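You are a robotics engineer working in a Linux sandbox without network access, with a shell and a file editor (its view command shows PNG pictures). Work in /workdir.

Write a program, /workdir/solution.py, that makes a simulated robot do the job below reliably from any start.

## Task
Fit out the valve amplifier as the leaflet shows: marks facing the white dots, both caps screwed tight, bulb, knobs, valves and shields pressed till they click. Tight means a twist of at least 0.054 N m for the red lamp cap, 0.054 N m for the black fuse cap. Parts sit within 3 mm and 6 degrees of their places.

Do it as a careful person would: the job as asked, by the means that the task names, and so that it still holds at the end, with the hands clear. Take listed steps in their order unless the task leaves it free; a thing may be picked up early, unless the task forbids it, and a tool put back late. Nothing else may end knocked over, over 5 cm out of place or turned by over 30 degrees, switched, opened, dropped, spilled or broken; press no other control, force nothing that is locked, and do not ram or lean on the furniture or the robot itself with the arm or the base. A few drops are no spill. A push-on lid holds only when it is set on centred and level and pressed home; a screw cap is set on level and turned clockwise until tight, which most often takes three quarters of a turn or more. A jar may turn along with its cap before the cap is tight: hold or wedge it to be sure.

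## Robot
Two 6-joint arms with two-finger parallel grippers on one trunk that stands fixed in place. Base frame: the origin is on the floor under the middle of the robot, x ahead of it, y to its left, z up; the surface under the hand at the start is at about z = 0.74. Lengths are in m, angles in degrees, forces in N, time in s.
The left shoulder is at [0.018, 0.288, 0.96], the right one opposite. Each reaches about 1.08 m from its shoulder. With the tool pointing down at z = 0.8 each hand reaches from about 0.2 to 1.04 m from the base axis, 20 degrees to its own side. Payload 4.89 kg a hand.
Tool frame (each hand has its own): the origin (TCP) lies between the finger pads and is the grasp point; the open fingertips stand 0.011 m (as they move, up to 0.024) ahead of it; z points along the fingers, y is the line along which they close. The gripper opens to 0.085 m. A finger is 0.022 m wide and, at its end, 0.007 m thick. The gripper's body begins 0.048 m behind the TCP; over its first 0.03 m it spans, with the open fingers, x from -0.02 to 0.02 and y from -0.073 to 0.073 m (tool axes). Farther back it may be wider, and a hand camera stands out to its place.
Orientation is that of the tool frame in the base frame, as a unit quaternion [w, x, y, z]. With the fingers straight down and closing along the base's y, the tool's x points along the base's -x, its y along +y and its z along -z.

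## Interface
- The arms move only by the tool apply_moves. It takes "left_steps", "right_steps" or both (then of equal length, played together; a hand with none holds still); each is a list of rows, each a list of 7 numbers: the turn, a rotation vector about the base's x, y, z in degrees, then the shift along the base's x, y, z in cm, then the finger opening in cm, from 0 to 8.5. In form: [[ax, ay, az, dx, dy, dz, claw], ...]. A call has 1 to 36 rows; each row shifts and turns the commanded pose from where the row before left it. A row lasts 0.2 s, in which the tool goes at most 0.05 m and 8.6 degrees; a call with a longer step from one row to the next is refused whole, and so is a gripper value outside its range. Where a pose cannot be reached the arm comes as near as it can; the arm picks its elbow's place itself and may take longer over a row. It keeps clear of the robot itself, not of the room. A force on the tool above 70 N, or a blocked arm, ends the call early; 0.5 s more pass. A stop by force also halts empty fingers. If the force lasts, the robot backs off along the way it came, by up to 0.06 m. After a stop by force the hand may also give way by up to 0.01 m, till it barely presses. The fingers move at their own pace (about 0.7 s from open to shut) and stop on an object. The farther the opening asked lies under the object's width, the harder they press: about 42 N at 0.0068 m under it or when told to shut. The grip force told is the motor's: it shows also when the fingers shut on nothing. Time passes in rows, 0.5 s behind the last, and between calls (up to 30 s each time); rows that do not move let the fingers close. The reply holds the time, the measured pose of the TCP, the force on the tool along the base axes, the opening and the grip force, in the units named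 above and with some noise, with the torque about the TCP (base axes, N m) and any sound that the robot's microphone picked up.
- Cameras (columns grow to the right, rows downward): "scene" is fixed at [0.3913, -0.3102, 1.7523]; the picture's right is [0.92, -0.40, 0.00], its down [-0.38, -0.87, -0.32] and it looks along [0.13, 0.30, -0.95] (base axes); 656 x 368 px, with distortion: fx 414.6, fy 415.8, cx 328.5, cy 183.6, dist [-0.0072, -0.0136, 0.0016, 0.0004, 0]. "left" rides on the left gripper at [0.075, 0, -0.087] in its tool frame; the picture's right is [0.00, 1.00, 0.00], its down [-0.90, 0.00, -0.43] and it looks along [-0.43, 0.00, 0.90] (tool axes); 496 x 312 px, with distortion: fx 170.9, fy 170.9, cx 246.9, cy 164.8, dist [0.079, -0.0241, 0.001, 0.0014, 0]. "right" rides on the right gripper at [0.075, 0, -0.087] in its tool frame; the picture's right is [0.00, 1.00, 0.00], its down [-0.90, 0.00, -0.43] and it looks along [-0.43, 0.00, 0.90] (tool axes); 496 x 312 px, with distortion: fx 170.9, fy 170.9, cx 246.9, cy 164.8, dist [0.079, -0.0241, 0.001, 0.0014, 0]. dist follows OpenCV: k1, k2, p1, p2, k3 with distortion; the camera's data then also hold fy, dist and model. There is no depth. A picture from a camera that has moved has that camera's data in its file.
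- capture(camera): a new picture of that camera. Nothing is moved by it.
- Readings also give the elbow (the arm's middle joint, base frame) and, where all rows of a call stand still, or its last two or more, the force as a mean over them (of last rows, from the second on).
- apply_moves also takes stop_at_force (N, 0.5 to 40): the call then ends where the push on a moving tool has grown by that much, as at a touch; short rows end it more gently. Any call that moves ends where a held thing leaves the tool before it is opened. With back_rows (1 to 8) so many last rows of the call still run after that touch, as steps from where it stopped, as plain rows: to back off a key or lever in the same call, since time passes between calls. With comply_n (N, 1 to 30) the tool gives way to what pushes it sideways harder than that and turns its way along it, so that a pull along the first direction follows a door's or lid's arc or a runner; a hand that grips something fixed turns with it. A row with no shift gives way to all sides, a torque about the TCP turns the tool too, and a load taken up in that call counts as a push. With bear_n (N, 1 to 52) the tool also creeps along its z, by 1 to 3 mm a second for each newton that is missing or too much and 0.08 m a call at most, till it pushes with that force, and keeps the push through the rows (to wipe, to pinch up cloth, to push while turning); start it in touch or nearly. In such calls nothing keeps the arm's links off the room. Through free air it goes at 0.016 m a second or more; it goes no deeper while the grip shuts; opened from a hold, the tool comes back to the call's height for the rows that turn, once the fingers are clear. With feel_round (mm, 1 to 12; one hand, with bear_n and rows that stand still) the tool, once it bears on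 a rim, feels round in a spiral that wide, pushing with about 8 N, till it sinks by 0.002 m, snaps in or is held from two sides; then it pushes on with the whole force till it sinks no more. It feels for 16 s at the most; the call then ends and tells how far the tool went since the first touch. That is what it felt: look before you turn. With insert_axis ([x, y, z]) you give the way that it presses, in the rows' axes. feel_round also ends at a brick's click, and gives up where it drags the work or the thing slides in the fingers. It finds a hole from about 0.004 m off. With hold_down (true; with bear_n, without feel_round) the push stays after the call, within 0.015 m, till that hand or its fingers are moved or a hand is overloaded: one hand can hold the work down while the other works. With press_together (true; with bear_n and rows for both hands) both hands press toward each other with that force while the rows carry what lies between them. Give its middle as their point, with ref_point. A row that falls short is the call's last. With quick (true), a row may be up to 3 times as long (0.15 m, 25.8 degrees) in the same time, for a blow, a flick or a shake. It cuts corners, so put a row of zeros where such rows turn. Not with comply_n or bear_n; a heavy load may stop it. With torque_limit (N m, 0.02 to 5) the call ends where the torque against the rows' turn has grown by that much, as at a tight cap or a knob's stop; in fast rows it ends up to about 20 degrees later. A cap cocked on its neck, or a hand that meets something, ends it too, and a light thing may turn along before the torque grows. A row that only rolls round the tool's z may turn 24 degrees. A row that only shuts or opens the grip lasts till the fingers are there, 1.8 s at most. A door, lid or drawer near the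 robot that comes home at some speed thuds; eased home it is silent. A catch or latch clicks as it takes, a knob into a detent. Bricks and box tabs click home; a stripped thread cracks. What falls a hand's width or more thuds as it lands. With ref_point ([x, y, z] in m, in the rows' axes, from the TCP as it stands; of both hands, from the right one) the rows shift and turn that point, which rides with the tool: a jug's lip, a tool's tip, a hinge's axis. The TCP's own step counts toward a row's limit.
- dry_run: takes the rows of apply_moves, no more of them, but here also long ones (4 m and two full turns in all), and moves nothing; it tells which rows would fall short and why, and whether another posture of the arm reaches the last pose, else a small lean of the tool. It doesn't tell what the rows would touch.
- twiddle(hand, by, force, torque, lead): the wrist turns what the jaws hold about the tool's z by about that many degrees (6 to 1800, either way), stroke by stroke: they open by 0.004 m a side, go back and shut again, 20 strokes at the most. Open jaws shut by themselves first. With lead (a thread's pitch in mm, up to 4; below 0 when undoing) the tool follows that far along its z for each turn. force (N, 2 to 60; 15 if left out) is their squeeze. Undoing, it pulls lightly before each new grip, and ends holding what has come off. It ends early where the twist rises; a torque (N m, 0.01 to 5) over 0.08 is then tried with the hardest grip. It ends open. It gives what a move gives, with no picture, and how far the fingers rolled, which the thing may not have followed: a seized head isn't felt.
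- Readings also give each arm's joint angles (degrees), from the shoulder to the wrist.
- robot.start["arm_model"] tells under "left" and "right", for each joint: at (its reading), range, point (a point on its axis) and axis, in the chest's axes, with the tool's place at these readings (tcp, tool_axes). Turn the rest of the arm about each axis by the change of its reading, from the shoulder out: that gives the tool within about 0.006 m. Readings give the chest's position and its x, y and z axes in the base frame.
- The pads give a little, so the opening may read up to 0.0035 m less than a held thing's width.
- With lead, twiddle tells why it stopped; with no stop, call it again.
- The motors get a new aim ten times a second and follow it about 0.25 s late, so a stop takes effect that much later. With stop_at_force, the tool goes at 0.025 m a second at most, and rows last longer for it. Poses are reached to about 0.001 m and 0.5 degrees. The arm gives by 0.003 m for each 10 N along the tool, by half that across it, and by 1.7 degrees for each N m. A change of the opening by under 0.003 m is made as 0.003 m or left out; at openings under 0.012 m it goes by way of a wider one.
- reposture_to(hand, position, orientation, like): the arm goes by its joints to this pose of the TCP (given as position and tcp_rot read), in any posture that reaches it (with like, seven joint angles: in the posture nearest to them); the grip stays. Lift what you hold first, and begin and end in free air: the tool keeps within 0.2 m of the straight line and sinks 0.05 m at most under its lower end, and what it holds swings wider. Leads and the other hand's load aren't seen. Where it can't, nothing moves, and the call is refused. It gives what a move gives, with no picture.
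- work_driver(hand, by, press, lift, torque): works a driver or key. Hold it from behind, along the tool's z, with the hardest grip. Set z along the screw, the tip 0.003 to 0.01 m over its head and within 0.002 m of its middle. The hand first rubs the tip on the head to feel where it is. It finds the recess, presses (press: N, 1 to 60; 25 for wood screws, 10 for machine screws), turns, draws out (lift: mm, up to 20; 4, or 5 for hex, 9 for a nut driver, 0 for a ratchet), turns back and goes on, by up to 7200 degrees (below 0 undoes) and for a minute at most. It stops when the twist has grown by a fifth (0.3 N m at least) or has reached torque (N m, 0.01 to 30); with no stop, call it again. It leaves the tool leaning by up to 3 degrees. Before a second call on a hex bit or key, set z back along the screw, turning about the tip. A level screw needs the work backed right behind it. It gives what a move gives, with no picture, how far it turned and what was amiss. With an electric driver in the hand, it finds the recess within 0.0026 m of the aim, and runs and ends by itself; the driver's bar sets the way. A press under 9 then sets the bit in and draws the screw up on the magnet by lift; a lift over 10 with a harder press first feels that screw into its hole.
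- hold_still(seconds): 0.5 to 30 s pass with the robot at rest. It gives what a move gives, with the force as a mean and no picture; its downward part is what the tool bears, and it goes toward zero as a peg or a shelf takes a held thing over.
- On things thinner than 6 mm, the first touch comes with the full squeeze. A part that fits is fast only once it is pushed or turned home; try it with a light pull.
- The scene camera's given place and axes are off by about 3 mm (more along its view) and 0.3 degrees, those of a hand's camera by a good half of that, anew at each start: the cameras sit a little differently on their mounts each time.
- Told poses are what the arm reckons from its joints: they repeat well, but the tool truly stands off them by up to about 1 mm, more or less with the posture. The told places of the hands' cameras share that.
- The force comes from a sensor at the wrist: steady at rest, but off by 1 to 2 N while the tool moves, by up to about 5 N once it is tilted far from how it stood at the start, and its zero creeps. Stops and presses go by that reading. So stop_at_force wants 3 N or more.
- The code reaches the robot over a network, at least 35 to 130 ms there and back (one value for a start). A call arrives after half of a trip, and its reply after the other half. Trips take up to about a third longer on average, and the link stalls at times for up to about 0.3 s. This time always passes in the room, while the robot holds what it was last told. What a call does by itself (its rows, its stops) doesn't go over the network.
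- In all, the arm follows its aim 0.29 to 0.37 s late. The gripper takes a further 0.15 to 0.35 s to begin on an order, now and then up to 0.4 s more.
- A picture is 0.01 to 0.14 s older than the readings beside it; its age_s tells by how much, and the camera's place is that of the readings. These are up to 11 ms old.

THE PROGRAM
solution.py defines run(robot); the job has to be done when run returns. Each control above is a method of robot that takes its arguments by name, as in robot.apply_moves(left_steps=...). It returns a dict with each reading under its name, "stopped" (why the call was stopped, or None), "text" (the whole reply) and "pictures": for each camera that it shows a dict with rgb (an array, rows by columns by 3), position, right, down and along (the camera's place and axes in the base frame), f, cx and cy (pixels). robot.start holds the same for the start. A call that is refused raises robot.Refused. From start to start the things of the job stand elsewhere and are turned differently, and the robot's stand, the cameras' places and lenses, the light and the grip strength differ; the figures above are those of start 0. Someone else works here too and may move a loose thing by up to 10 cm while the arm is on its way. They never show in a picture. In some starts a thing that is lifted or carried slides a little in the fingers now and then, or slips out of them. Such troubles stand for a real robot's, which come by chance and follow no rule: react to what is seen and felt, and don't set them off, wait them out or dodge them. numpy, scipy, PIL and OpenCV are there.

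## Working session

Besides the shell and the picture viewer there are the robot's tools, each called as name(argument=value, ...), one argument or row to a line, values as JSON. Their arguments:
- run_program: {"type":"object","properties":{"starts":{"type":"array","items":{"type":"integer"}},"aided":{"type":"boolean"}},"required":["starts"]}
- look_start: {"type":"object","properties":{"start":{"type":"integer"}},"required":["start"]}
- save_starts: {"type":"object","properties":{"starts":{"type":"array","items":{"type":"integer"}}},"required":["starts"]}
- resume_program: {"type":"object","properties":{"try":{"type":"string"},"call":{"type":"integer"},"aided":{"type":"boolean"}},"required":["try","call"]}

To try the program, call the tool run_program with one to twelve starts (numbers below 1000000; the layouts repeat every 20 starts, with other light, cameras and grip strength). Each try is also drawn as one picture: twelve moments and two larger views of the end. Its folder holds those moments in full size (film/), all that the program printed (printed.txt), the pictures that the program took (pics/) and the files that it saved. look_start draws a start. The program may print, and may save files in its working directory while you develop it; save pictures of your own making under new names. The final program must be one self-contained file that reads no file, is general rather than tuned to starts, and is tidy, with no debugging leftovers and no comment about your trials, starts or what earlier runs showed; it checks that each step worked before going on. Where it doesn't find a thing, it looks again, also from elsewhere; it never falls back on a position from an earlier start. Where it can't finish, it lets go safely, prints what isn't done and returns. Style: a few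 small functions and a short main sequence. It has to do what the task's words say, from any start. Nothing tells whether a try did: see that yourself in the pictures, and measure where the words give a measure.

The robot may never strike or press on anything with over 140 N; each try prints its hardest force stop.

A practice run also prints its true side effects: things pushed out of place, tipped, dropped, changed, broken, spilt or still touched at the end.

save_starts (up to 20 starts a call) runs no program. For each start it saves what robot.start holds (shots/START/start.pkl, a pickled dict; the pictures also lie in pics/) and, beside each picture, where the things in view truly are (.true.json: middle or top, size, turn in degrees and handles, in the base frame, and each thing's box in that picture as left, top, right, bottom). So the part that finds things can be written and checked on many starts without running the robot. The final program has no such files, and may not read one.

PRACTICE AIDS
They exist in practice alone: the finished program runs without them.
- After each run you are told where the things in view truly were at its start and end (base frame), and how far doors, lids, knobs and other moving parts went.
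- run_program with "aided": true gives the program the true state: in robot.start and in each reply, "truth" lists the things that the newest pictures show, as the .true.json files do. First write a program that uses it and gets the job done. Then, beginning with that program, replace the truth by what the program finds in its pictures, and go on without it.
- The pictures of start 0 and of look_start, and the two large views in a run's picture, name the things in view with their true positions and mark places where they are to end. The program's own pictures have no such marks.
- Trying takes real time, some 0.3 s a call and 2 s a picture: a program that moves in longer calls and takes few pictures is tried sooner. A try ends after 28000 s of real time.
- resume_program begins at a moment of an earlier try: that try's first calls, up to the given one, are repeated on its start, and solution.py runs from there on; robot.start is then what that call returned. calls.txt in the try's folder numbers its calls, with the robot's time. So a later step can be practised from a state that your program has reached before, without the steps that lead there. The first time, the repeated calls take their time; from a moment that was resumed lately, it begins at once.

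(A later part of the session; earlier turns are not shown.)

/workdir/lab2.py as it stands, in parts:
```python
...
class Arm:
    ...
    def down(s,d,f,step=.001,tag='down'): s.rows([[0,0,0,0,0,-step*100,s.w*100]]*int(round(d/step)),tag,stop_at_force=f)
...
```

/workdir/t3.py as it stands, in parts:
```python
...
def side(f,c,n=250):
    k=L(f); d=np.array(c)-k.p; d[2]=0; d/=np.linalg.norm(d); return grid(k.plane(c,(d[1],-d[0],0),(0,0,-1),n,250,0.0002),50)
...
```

```bash
mkdir -p /workdir/src && cd /workdir/src && cat > 1_base.py <<'E'
"""Fits out the valve amplifier as its leaflet shows.

Lengths are in metres and angles in degrees. Places on the amplifier are given as (u, v): u runs
from its row of sockets to the back, v to the left. A part's own lengths run from its foot, the
end that goes into or onto the amplifier, to its head.
"""
from dataclasses import dataclass, field, replace
from functools import lru_cache
from typing import NamedTuple

import cv2
import numpy as np
from scipy.optimize import least_squares
from scipy.spatial.transform import Rotation

TABLE = 0.74
DECK = TABLE + 0.0503
UP = np.array([0.0, 0.0, 1.0])
WIDE = 0.085
DOTS = [(-0.0373, 0.126 - 0.042 * i) for i in range(5)] + [(-0.0234, v) for v in (-0.02, -0.0715, -0.1235)]


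class Trouble(Exception):
    """A step did not work."""


# ---------------------------------------------------------------- geometry

def wrap(angle):
    return (angle + 180) % 360 - 180


def level(angle):
    """The level unit vector of a heading."""
    angle = np.radians(angle)
    return np.stack([np.cos(angle), np.sin(angle), np.zeros_like(angle)], -1)


def heading(vector):
    return np.degrees(np.arctan2(vector[..., 1], vector[..., 0]))


def grid(*axes):
    return np.stack(np.meshgrid(*axes, indexing="ij"), -1)


def tool_axes(yaw, tilt):
    """Zero yaw has the camera toward the robot; a positive tilt points the fingers to its side."""
    return Rotation.from_euler("ZY", np.stack([yaw, tilt], -1), degrees=True).as_matrix() * [-1, 1, -1]


class Pose(NamedTuple):
    at: np.ndarray
    yaw: float = 0.0
    tilt: float = 0.0

    @property
    def axes(self):
        return tool_axes(self.yaw, self.tilt)

    def raised(self, by):
        return self._replace(at=self.at + by * UP)


def fingertip(opening):
    """How far the fingertips stand ahead of the grasp point."""
    return np.sqrt(0.0575 ** 2 - (opening / 2 - 0.0057) ** 2) - 0.033


@lru_cache(maxsize=64)
def gripper_boxes(opening):
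    """The gripper as boxes of surface points in the tool frame, the fingers' four first."""
    y, z = opening / 2, fingertip(opening)
    pairs = [(0.011, y, y + 0.008, z - 0.014, z), (0.011, y, y + 0.012, z - 0.04, z - 0.014),
             (0.014, y, y + 0.031, z - 0.06, z - 0.04), (0.02, y, max(y + 0.031, 0.06), -0.07, z - 0.06)]
    boxes = [(-x, x, side * a, side * b, c, d) for x, a, b, c, d in pairs for side in (1, -1)]
    boxes += [(-0.02, 0.02, -0.073, 0.073, -0.1, -0.055), (-0.038, 0.038, -0.04, 0.04, -0.15, -0.085),
              (-0.055, -0.03, -0.03, 0.03, -0.126, -0.084), (0.03, 0.098, -0.025, 0.025, -0.13, -0.085)]
    result = []
    for i, box in enumerate(boxes):
        spans = zip(box[::2], box[1::2])
        points = grid(*[np.linspace(a, b, 2 + int(abs(b - a) / (0.005 if i < 6 else 0.01))) for a, b in spans])
        skin = np.ones(points.shape[:3], bool)
        skin[1:-1, 1:-1, 1:-1] = False
        result.append(points[skin])
    return result


# ---------------------------------------------------------------- pictures

class View:
    """A hand camera's picture. The mount is the correction of the camera's told place and axes."""

    def __init__(self, picture, pose, opening, mount):
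        self.picture, self.pose, self.opening = picture, pose, opening
        self.rgb = np.asarray(picture["rgb"], np.float32)[..., :3]
        self.remount(mount)
        hidden = np.zeros(self.rgb.shape[:2], np.uint8)
        for box in gripper_boxes(round(opening, 3))[:9]:
            outline = cv2.convexHull(self.project(pose.at + box @ pose.axes.T).astype(np.int32))
            cv2.fillConvexPoly(hidden, outline, 1)
        self.free = 1 - cv2.dilate(hidden, np.ones((3, 3), np.uint8)).astype(np.float32)

    def remount(self, mount):
        told = Rotation.from_matrix(np.array([self.picture[k] for k in ("right", "down", "along")]).T)
        self.at = self.picture["position"] + told.apply(mount[:3])
        self.axes = (told * Rotation.from_rotvec(mount[3:])).as_matrix()

    def project(self, points):
        lens = self.picture
        local = (points - self.at) @ self.axes
        x, y = np.moveaxis(local[..., :2] / np.maximum(local[..., 2:], 1e-3), -1, 0).clip(-3, 3)
        k1, k2, p1, p2 = lens["dist"][:4]
        r2 = np.minimum(x * x + y * y, 3.2)
        radial = 1 + k1 * r2 + k2 * r2 * r2
        return np.stack([lens["f"] * (x * radial + 2 * p1 * x * y + p2 * (r2 + 2 * x * x)) + lens["cx"],
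                         lens["fy"] * (y * radial + 2 * p2 * x * y + p1 * (r2 + 2 * y * y)) + lens["cy"]], -1)

    def sample(self, points, *images):
        """What each image holds where a 2-D array of points shows."""
        pixels = self.project(points).astype(np.float32)
        return [cv2.remap(image, pixels, None, cv2.INTER_LINEAR) for image in images]


# ---------------------------------------------------------------- arms

class Arm:
    def __init__(self, robot, side):
        self.robot, self.side, self.reply = robot, side, robot.start
        self.sign = 1 if side == "left" else -1
        self.base = np.array([0.06, 0.42 * self.sign, 0.96])
        self.home = Pose(np.array([0.35, 0.65 * self.sign, 1.05]))
        self.opening = WIDE
        self.mount = np.zeros(6)

    @property
    def axes(self):
        return Rotation.from_quat(np.roll(self.reply[self.side + "_tcp_rot"], -1)).as_matrix()

    @property
    def pose(self):
        axes = self.axes
        return Pose(np.array(self.reply[self.side + "_position"]), np.degrees(np.arctan2(-axes[0, 1], axes[1, 1])),
                    np.degrees(np.arctan2(axes[2, 0], -axes[2, 2])))

    @property
    def width(self):
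        return self.reply[self.side + "_gripper_width"]

    def bearing(self, pose):
        """The heading of the plane in which the arm's links move."""
        wrist = pose.at - 0.2418 * pose.axes[..., 2] - self.base
        offset = np.arcsin(np.minimum(0.134 / np.hypot(wrist[..., 0], wrist[..., 1]), 1))
        return heading(wrist) + self.sign * np.degrees(offset)

    def links(self, poses):
        """Points along the middle of forearm and wrist for an array of poses, and which are in reach."""
        axes, bearing = poses.axes, self.bearing(poses)
        ahead, left = level(bearing), level(bearing + 90)
        wrist = poses.at - 0.2418 * axes[..., 2]
        link = np.cross(axes[..., 2], left)
        link /= np.linalg.norm(link, axis=-1, keepdims=True)
        knee = wrist - 0.1 * link
        out, rise = ((knee - self.base) * ahead).sum(-1), knee[:, 2] - self.base[2]
        span = np.hypot(out, rise)
        slope = np.arctan2(rise, out) + np.arccos(np.clip((span ** 2 + 0.027) / (0.85 * span), -1, 1))
        elbow = self.base + 0.425 * (np.cos(slope)[:, None] * ahead + np.sin(slope)[:, None] * UP)
        chain = [elbow, knee + 0.127 * self.sign * left, knee, wrist, wrist + 0.07 * axes[..., 2]]
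        points = [a + t * (b - a) for a, b in zip(chain, chain[1:]) for t in np.linspace(0, 1, 6)]
        in_reach = (0.25 < span) & (span < 0.8) & ((axes[..., 0] * link).sum(-1) < np.cos(np.radians(9)))
        return np.stack(points, 1), in_reach

    def between(self, start, end, step=0.04):
        """Poses a row apart on the straight way, turning the way that the wrist can."""
        first, last = (self.bearing(p) + wrap(p.yaw - self.bearing(p)) for p in (start, end))
        turn = np.hypot(last - first, end.tilt - start.tilt)
        count = 1 + int(max(turn / 7.5, np.linalg.norm(end.at - start.at) / step))
        return Pose(*(np.linspace(a, b, count + 1) for a, b in zip(start._replace(yaw=first), end._replace(yaw=last))))

    def rows(self, rows, **options):
        """Plays rows of turn and shift. Tells whether they were stopped."""
        rows = [[*map(float, row[:3]), *(100 * float(x) for x in row[3:]), 100 * float(self.opening)] for row in rows]
        for i in range(0, len(rows), 36):
            self.reply = self.robot.apply_moves(**{self.side + "_steps": rows[i:i + 36]}, **options)
            if self.reply["stopped"]:
                return True
        return False

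    def move(self, *poses, step=0.04, **options):
        rows, start, axes = [], self.pose, self.axes
        for end in poses:
            way = self.between(start, end, step)
            frames = Rotation.from_matrix([axes, *way.axes[1:]])
            turns = (frames[1:] * frames[:-1].inv()).as_rotvec(degrees=True)
            rows += [*np.hstack([turns, np.diff(way.at, axis=0)]), np.zeros(6)]
            start, axes = end, end.axes
        return self.rows(rows[:-1], **options)

    def settle(self, pose):
        """Takes out what the joints fall short by."""
        for _ in range(3):
            if np.linalg.norm(self.pose.at - pose.at) > 0.0004:
                self.move(pose)

    def lower(self, depth, force=4):
        """Goes straight down till it touches. Tells whether it did."""
        return self.rows([[0, 0, 0, 0, 0, -0.001]] * max(1, round(depth / 0.001)), stop_at_force=force)

    def bear(self, force, **options):
        """Presses straight down. Tells whether something clicked."""
        self.rows(np.zeros((5, 6)), bear_n=force, insert_axis=[0, 0, -1], **options)
        return "snap" in self.reply["text"]

    def grip(self, opening):
        self.opening = float(np.clip(opening, 0, WIDE))
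        self.rows(np.zeros((2, 6)))

    def look(self):
        picture = self.robot.capture(camera=self.side)["pictures"][self.side]
        return View(picture, self.pose, self.width, self.mount)
E
cat > 2_bench.py <<'E'


# ---------------------------------------------------------------- the bench

CELL = 0.002
ORIGIN = np.array([0.0, -0.9])
CELLS = (650, 900)


def cell(points):
    """Row and column of points in a map of the bench."""
    index = np.rint((points[..., :2] - ORIGIN) / CELL).astype(int)
    return index[..., 0].clip(0, CELLS[0] - 1), index[..., 1].clip(0, CELLS[1] - 1)


def stamp(heights, outline, top):
    """Raises a map to a height within the convex hull of some points."""
    patch = np.zeros(CELLS, np.uint8)
    cv2.fillConvexPoly(patch, cv2.convexHull(np.stack(cell(outline)[::-1], -1).astype(np.int32)), 1)
    np.maximum(heights, patch * np.float32(top), out=heights)


def grown(heights, by):
    size = 2 * round(by / CELL) + 1
    return cv2.dilate(heights, cv2.getStructuringElement(cv2.MORPH_ELLIPSE, (size, size)))


class Amplifier(NamedTuple):
    x: float
    y: float
    yaw: float

    def point(self, u, v, z=DECK):
        u, v, z = (np.asarray(value)[..., None] for value in (u, v, z))
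        return [self.x, self.y, 0] + u * level(self.yaw) + v * level(self.yaw + 90) + z * UP

    def box(self, u0, u1, v0, v1, z=DECK):
        return self.point([u0, u0, u1, u1], [v0, v1, v1, v0], z)


class Obstacles:
    """A height map, grown by the room that the gripper and the arm want round them."""

    def __init__(self, heights, margin=0.004):
        self.near = grown(heights, margin)
        coarse = cv2.dilate(heights, np.ones((5, 5), np.uint8))[::4, ::4]
        self.far = np.kron(grown(coarse, 0.06 / 4), np.ones((4, 4), np.float32))

    def room(self, arm, poses, opening, load=()):
        """For each of an array of poses, how far the tool could sink; -inf where it is out of reach."""
        boxes = [*gripper_boxes(round(opening, 3)), *load]
        margins = np.concatenate([np.full(len(box), 0 if i < 4 else 0.005) for i, box in enumerate(boxes)])
        points = poses.at[:, None] + np.concatenate(boxes) @ poses.axes.transpose(0, 2, 1)
        links, in_reach = arm.links(poses)
        room = np.minimum((points[..., 2] - self.near[cell(points)] - margins).min(1),
                          (links[..., 2] - self.far[cell(links)] - 0.065).min(1))
        return np.where(in_reach, room, -np.inf)


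def stacked(poses):
    return Pose(*map(np.array, zip(*poses)))


class Bench:
    """What is known of the things on the table, and the arms' ways among them."""

    def __init__(self, robot):
        self.arms = [Arm(robot, "left"), Arm(robot, "right")]
        self.amp = None
        self.parts = []
        self.clutter = np.full(CELLS, TABLE + 0.12, np.float32)

    def heights(self, without=None):
        heights = self.clutter.copy()
        heights[:round(0.22 / CELL)] = 0.82
        if self.amp:
            stamp(heights, self.amp.box(-0.087, 0.106, -0.151, 0.151), DECK)
            stamp(heights, self.amp.box(0.035, 0.106, -0.14, 0.14), DECK + 0.075)
            for u in np.arange(0.2, 0.33, 0.01):
                stamp(heights, self.amp.box(u, 0.5, -0.9, 0.9), TABLE + (u - 0.19) * 2.4)
        return heights

    def travel(self, arm, goal, load=()):
        """Up, across as low as is safe, and down to a pose, with the other arm out of the way."""
        for other in self.arms:
            if other is not arm and goal is not arm.home and np.linalg.norm(other.pose.at - other.home.at) > 0.02:
                self.travel(other, other.home)
        obstacles, start = Obstacles(self.heights(), 0.01), arm.pose
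        for via in ([], [start._replace(at=goal.at)], [goal._replace(at=start.at)]):
            corners = [start, *via, goal]
            way = Pose(*map(np.concatenate, zip(*(arm.between(a, b, 0.01) for a, b in zip(corners, corners[1:])))))
            top = (way.at[:, 2] - obstacles.room(arm, way, arm.opening, load)).max() + 0.01
            if np.isfinite(top):
                break
        else:
            top, corners = DECK + 0.2, [start, goal]
        if arm.move(*(pose.raised(max(0, top - pose.at[2])) for pose in corners), goal):
            raise Trouble("the arm was stopped on its way")

    def look_from(self, eye, yaws, tilt=0, arms=None):
        """A picture with the camera at a point, by the first arm and yaw that can be there."""
        obstacles = Obstacles(self.heights(), 0.01)
        poses = [Pose(eye - tool_axes(yaw, tilt) @ [0.075, 0, -0.087], yaw, tilt) for yaw in yaws]
        for arm in arms or sorted(self.arms, key=lambda arm: np.linalg.norm(arm.base - eye)):
            for pose, room in zip(poses, obstacles.room(arm, stacked(poses), arm.opening)):
                if room > 0.005:
                    self.travel(arm, pose)
                    return arm.look()
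        return None


# ---------------------------------------------------------------- finding the amplifier

def find_panel(view):
    """The amplifier's rough place by its red panel, and how well that matches."""
    best = (-1, None)
    pattern = np.pad(np.ones((19, 100), np.float32), 7)
    for yaw in range(-40, 41, 2):
        frame = Amplifier(0.6, 0, yaw)
        u, v = np.arange(-0.3, 0.3, 0.003), np.arange(-0.5, 0.5, 0.003)
        rgb, = view.sample(frame.point(u[:, None], v), view.rgb)
        redness = np.clip((rgb[..., 0] - rgb[..., 1]) / (rgb.sum(-1) + 30), 0, 0.15)
        _, score, _, (column, row) = cv2.minMaxLoc(cv2.matchTemplate(redness, pattern, cv2.TM_CCOEFF_NORMED))
        if score > best[0]:
            best = (score, Amplifier(*frame.point(u[row + 16] + 0.0573, v[column + 56] + 0.0015)[:2], yaw))
    return best


def find_dots(view, amp, reach):
    """The white dots near where they are expected, as (number, pixel)."""
    step, near = 0.0004, 6
    offsets = np.arange(-round(reach / step) - 20, round(reach / step) + 21) * step
    patches, answers = [amp.point(u + offsets[:, None], v + offsets) for u, v in DOTS], []
    for patch in patches:
        rgb, free = view.sample(patch, view.rgb, view.free)
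        white = rgb.min(-1)
        spot = cv2.GaussianBlur(white, (0, 0), 3) - cv2.GaussianBlur(white, (0, 0), 6.5)
        answers.append(np.where(cv2.erode(free, np.ones((25, 25))) > 0.99, spot, 0))
    together = sum(answer.clip(0, 20) for answer in answers)[20:-20, 20:-20]
    row, column = np.add(np.unravel_index(cv2.GaussianBlur(together, (0, 0), 2).argmax(), together.shape), 20)
    window = np.s_[row - near:row + near + 1, column - near:column + near + 1]
    found = []
    for number, (patch, answer) in enumerate(zip(patches, answers)):
        weight = (answer[window] - 0.7 * answer[window].max()).clip(0)
        if answer[window].max() > 6 and weight[1:-1, 1:-1].sum() > 0.97 * weight.sum():
            found.append((number, view.project(np.tensordot(weight, patch[window]) / weight.sum())))
    return found


def fit_dots(views, amp, reach, mount=None):
    """The amplifier's place from the dots in some views; given a mount, that is fitted too."""
    dots = [find_dots(view, amp, reach) for view in views]
    if sum(map(len, dots)) < 3 * len(views):
        raise Trouble("the white dots are not seen")

    def errors(x):
        places = Amplifier(*x[:3]).point(*np.transpose(DOTS))
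        for view in views if mount is not None else []:
            view.remount(x[3:])
        gaps = [view.project(places[number]) - pixel for view, found in zip(views, dots) for number, pixel in found]
        return np.concatenate([*gaps, 50 * x[3:]])

    x = least_squares(errors, [*amp, *([] if mount is None else mount)], loss="cauchy", f_scale=0.3, x_scale="jac").x
    return Amplifier(*x[:3]), x[3:]


def find_amplifier(bench):
    for x, y in ((0.5, 0.03), (0.5, 0.25), (0.5, -0.25), (0.62, 0.1), (0.62, -0.1)):
        view = bench.look_from(np.array([x, y, TABLE + 0.42]), [0])
        score, amp = find_panel(view) if view else (0, None)
        if score > 0.6:
            bench.amp = amp
            return
    raise Trouble("the amplifier is not found")


def calibrate(bench, arm):
    """Finds how an arm's camera sits on it, and where that arm has the amplifier."""
    amp = bench.amp
    spots = [(-0.08, 0, 0.22, 0), (-0.06, 0.07, 0.2, 0), (-0.06, -0.07, 0.2, 0),
             (-0.03, -0.09, 0.21, 85), (-0.03, 0.09, 0.21, -85)]
    views = [bench.look_from(amp.point(u, v, DECK + z), [amp.yaw + yaw], arms=[arm]) for u, v, z, yaw in spots]
    views = [view for view in views if view]
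    amp, _ = fit_dots(views[:1], amp, 0.012)
    for _ in range(2):
        amp, arm.mount = fit_dots(views, amp, 0.006, arm.mount)
    bench.amp = arm.amp = amp


def survey(bench):
    """Pictures of the whole table top."""
    amp, views = bench.amp, []
    for v in (0.3, 0.1, -0.1, -0.3):
        for u, yaws in ((-0.19, [0]), (-0.03, [0]), (0.14, [0, *(-np.sign(v) * np.array([60, 100, 140]))])):
            views.append(bench.look_from(amp.point(u, v, TABLE + 0.26), amp.yaw + np.array(yaws)))
    return [view for view in views if view]
E
cd /workdir && cat > dev.py <<'E'
import re,sys,pickle,numpy as np,time
np.set_printoptions(precision=4,suppress=True,linewidth=170)
LOG=None
def log(*a):
    print(*a,file=LOG or sys.stdout)
def extra(t): 
    t=' | '.join(l for l in t.split('\n') if not re.match(r'(time|left_|right_|chest|left joints|right joints)',l))
    t=re.sub(r'; the commanded pose [^|]*','',t)
    return t.replace('the force on the tool changed by as much as was asked','FSTOP').replace('it sank and bears again, or is held from two sides','SANK')
class Spy:
    def __init__(s,r):
        global LOG
        LOG=open('log.txt','w',buffering=1)
        s.r=r; s.start=r.start; s.Refused=r.Refused; s.truth=r.start.get('truth'); s.n=0
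    def __getattr__(s,name):
        def f(**k):
            x=getattr(s.r,name)(**k); s.n+=1
            if 'truth' in x: s.truth=x['truth']
            if name=='capture': log(f'  #{s.n} pic',k['camera']); return x
            if name=='dry_run': log('  dry',x['text']); return x
            h=k.get('hand') or ('left' if 'left_steps' in k else 'right')
            o={a:b for a,b in k.items() if not a.endswith('steps') and a not in('hand','insert_axis')}
            log(f'  #{s.n}',h[0].upper(),len(k.get(h+'_steps',[])),o or '','t',x['time'],x[h+'_position'],'F',x[h+'_wrist_force'],'w',x[h+'_gripper_width'],x[h+'_grip_force'],extra(x['text']))
            return x
        return f
E
cat > mk.sh <<'E'
#!/bin/bash
cat /workdir/src/[0-9]*.py > /workdir/sol.py
E
chmod +x mk.sh; ./mk.sh
cat > solution.py <<'E'
import sys; sys.path.insert(0,'/workdir')
import dev, pickle
from dev import log
from sol import *
def run(robot):
    robot=dev.Spy(robot)
    b=Bench(robot)
    find_amplifier(b); log('amp',b.amp)
    for arm in b.arms:
        calibrate(b,arm); log('cal',arm.amp,arm.mount[:3]*1e3,np.degrees(arm.mount[3:]))
    T={}
    look=Arm.look
    def lk(s):
        v=look(s)
        for t in robot.truth or []: T[(t['name'],*t['centre'])]=t
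        return v
    Arm.look=lk
    views=survey(b)
    pickle.dump(dict(amp=tuple(b.amp),views=[(v.picture,tuple(v.pose),v.opening,v.at,v.axes) for v in views],truth=list(T.values())),open('survey.pkl','wb'))
    Arm.look=look
    knobs=[t for t in T.values() if 'knob' in t['name'] and t['centre'][0]<b.amp.x-.11]
    for t in knobs[:3]:
        c=np.array(t['centre']); arm=b.arms[int(c[1]<0)]
        def rel(tag):
            arm.look()
            k=[q for q in robot.truth if q['name']==t['name']]
            k=min(k,key=lambda q:np.linalg.norm(q['centre']-arm.pose.at+[0,0,.018])) if k else None
            log('REL',tag,k and ((k['centre']-arm.pose.at)*1e3).round(1),k and (k['yaw'],k['tilt']),arm.width)
            return k
        arm.opening=.032
        b.travel(arm,Pose(c+[0,0,.07])); k=rel('over')
        if k is None or np.linalg.norm(k['centre']-c)>.002: log('MOVED',k and k['centre']-c); continue
        arm.move(Pose(c+[0,0,.02]),stop_at_force=6,step=.005); arm.grip(.011); rel('grip')
        arm.move(Pose(c+[0,0,.07])); rel('lift')
        arm.move(Pose(c+[0,0,.11]),Pose(c+[.03,-.2*np.sign(c[1]),.11])); rel('carry')
        arm.move(Pose(c+[0,0,.11]),Pose(c+[0,0,.03])); rel('back')
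        arm.lower(.015); arm.grip(.032); arm.move(arm.pose.raised(.06))
E
```

```text
(no output)
```

run_program(
  starts=[0],
  aided=true,
)

```text
start 0: the program ran to its end; ended at 158 s after 93 calls; force stops 0; side effects: none; picture: runs/010_start0/film.png
truly, at the start (base frame, m): mains fuse middle [0.547, -0.242, 0.761], turned -92.0 degrees; small valve middle [0.788, 0.139, 0.75], turned -149.0 degrees; valve shield middle [0.475, -0.303, 0.755], turned 75.0 degrees; small valve middle [0.708, 0.316, 0.75], turned 100.0 degrees; valve shield middle [0.686, -0.191, 0.755], turned 36.0 degrees; small valve middle [0.789, 0.214, 0.75], turned -21.0 degrees; valve shield middle [0.617, -0.321, 0.755], turned 116.0 degrees; power valve middle [0.507, 0.294, 0.755], turned -26.0 degrees; power valve middle [0.44, 0.018, 0.756], turned 106.0 degrees; rectifier valve middle [0.494, 0.195, 0.756], turned -141.0 degrees; cream amplifier knob middle [0.447, -0.078, 0.749], turned -25.0 degrees; black amplifier knob middle [0.646, 0.338, 0.749], turned -120.0 degrees; black amplifier knob middle [0.437, -0.235, 0.749], turned 157.0 degrees; black amplifier knob middle [0.44, 0.243, 0.749], turned 11.0 degrees; cream amplifier knob middle [0.502, -0.129, 0.749], turned -63.0 degrees; pilot bulb middle [0.567, -0.186, 0.745], turned 166.0 degrees
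truly, at the end (base frame, m): mains fuse middle [0.547, -0.242, 0.761], turned -92.0 degrees; small valve middle [0.788, 0.139, 0.75], turned -149.0 degrees; valve shield middle [0.475, -0.303, 0.755], turned 75.0 degrees; small valve middle [0.708, 0.316, 0.75], turned 100.0 degrees; valve shield middle [0.686, -0.191, 0.755], turned 36.0 degrees; small valve middle [0.789, 0.214, 0.75], turned -21.0 degrees; valve shield middle [0.617, -0.321, 0.755], turned 116.0 degrees; power valve middle [0.507, 0.294, 0.755], turned -26.0 degrees; power valve middle [0.44, 0.018, 0.756], turned 106.0 degrees; rectifier valve middle [0.494, 0.195, 0.756], turned -141.0 degrees; cream amplifier knob middle [0.447, -0.079, 0.749], turned -25.0 degrees; black amplifier knob middle [0.646, 0.338, 0.749], turned -120.0 degrees; black amplifier knob middle [0.437, -0.235, 0.749], turned 157.0 degrees; black amplifier knob middle [0.44, 0.243, 0.749], turned 11.0 degrees; cream amplifier knob middle [0.502, -0.129, 0.749], turned -63.0 degrees; pilot bulb middle [0.567, -0.186, 0.745], turned 166.0 degrees
```

```bash
cd /workdir && grep -E "^(amp|cal|REL|MOVED)|stopp|reach" runs/010_start0/log.txt | cut -c1-200; cat > sv.py <<'E'
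import pickle,sys,glob,numpy as np,cv2
from sol import *
def load(f):
    d=pickle.load(open(f,'rb')); vs=[]
    for pic,pose,op,at,axes in d['views']:
        v=View(pic,Pose(*pose),op,np.zeros(6)); v.at,v.axes=at,axes; vs.append(v)
    return Amplifier(*d['amp']),vs,d['truth']
def save(f,rgb): cv2.imwrite(f,np.ascontiguousarray(np.clip(rgb,0,255)[...,::-1]).astype(np.uint8))
def mosaic(amp,vs,z=.75,res=.001):
    u=np.arange(.3,-.3,-res); v=np.arange(.55,-.55,-res); P=amp.point(u[:,None],v,z)
    out=np.zeros(P.shape,np.float32); best=np.full(P.shape[:2],9.)
    for w in vs:
        rgb,free=w.sample(P,w.rgb,w.free); d=np.linalg.norm((P-w.at)[...,:2],axis=-1)+(free<.99)*9
        m=d<best; out[m]=rgb[m]; best[m]=d[m]
    return out
if __name__=='__main__':
    amp,vs,T=load(sys.argv[1]); save('v/a.png',mosaic(amp,vs,res=.0008))
    ims=[(w.rgb*(1+(1-w.free[...,None])*np.array([1.5,0,0])))[::-1,::-1] for w in vs]
    while len(ims)%3: ims.append(ims[0]*0)
    save('v/b.png',np.vstack([np.hstack(ims[i:i+3]) for i in range(0,len(ims),3)]))
E
python sv.py runs/010_start0/survey.pkl
```

```text
amp Amplifier(x=np.float64(0.6453000000000002), y=np.float64(0.00850000000000045), yaw=0)
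cal Amplifier(x=np.float64(0.6470928046142299), y=np.float64(0.010154369981773008), yaw=np.float64(0.09800439752857777)) [ 0.0234 -1.0771  1.4096] [-0.1434 -0.0899  0.0042]
cal Amplifier(x=np.float64(0.6453650599556029), y=np.float64(0.011422830725781286), yaw=np.float64(0.00028607409346501707)) [1.5535 0.9824 0.8489] [-0.1308 -0.0725  0.051 ]
REL over [ -0.5  -1.  -70.6] (-25.0, 0) 0.0316
REL grip [ -0.9   0.4 -20.1] (-25.0, 0) 0.0183
REL lift [ -1.6   0.1 -19.8] (-25.0, 0) 0.0183
REL carry [ -1.5  -0.4 -19.9] (-25.0, 1) 0.0183
REL back [ -1.    0.5 -20.2] (-25.0, 0) 0.0183
  #62 R 15 {'stop_at_force': 4} t 112.5 [0.4478, -0.0788, 0.7688] F [-0.8, -0.2, 0.3] w 0.0183 41.6 stopped in row 13 (right hand): FSTOP
REL over [  0.1  -0.2 -69.8] (157.0, 0) 0.032
REL grip [  0.    0.  -19.7] (157.0, 0) 0.0183
REL lift [ -0.8   0.  -20.2] (157.0, 0) 0.0183
REL carry [ -0.1  -0.3 -19.8] (157.0, 0) 0.0183
REL back [ -0.1   0.4 -19.9] (157.0, 0) 0.0183
  #76 R 15 {'stop_at_force': 4} t 131.7 [0.4372, -0.2355, 0.7688] F [-0.8, -0.5, 0.2] w 0.0183 41.6 stopped in row 12 (right hand): FSTOP
REL over [  1.4  -0.6 -69.9] (11.0, 0) 0.0316
REL grip [ -0.4   0.  -19.8] (11.0, 1) 0.0187
REL lift [ -1.   -0.2 -19.9] (11.0, 1) 0.0187
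REL carry [ -0.4   0.6 -20.6] (11.0, 1) 0.0187
REL back [ -0.3  -0.2 -19.9] (11.0, 1) 0.0187
  #91 L 15 {'stop_at_force': 4} t 155.7 [0.4406, 0.2434, 0.769] F [0.3, 0.0, 0.7] w 0.0187 29.4 stopped in row 12 (left hand): FSTOP
```

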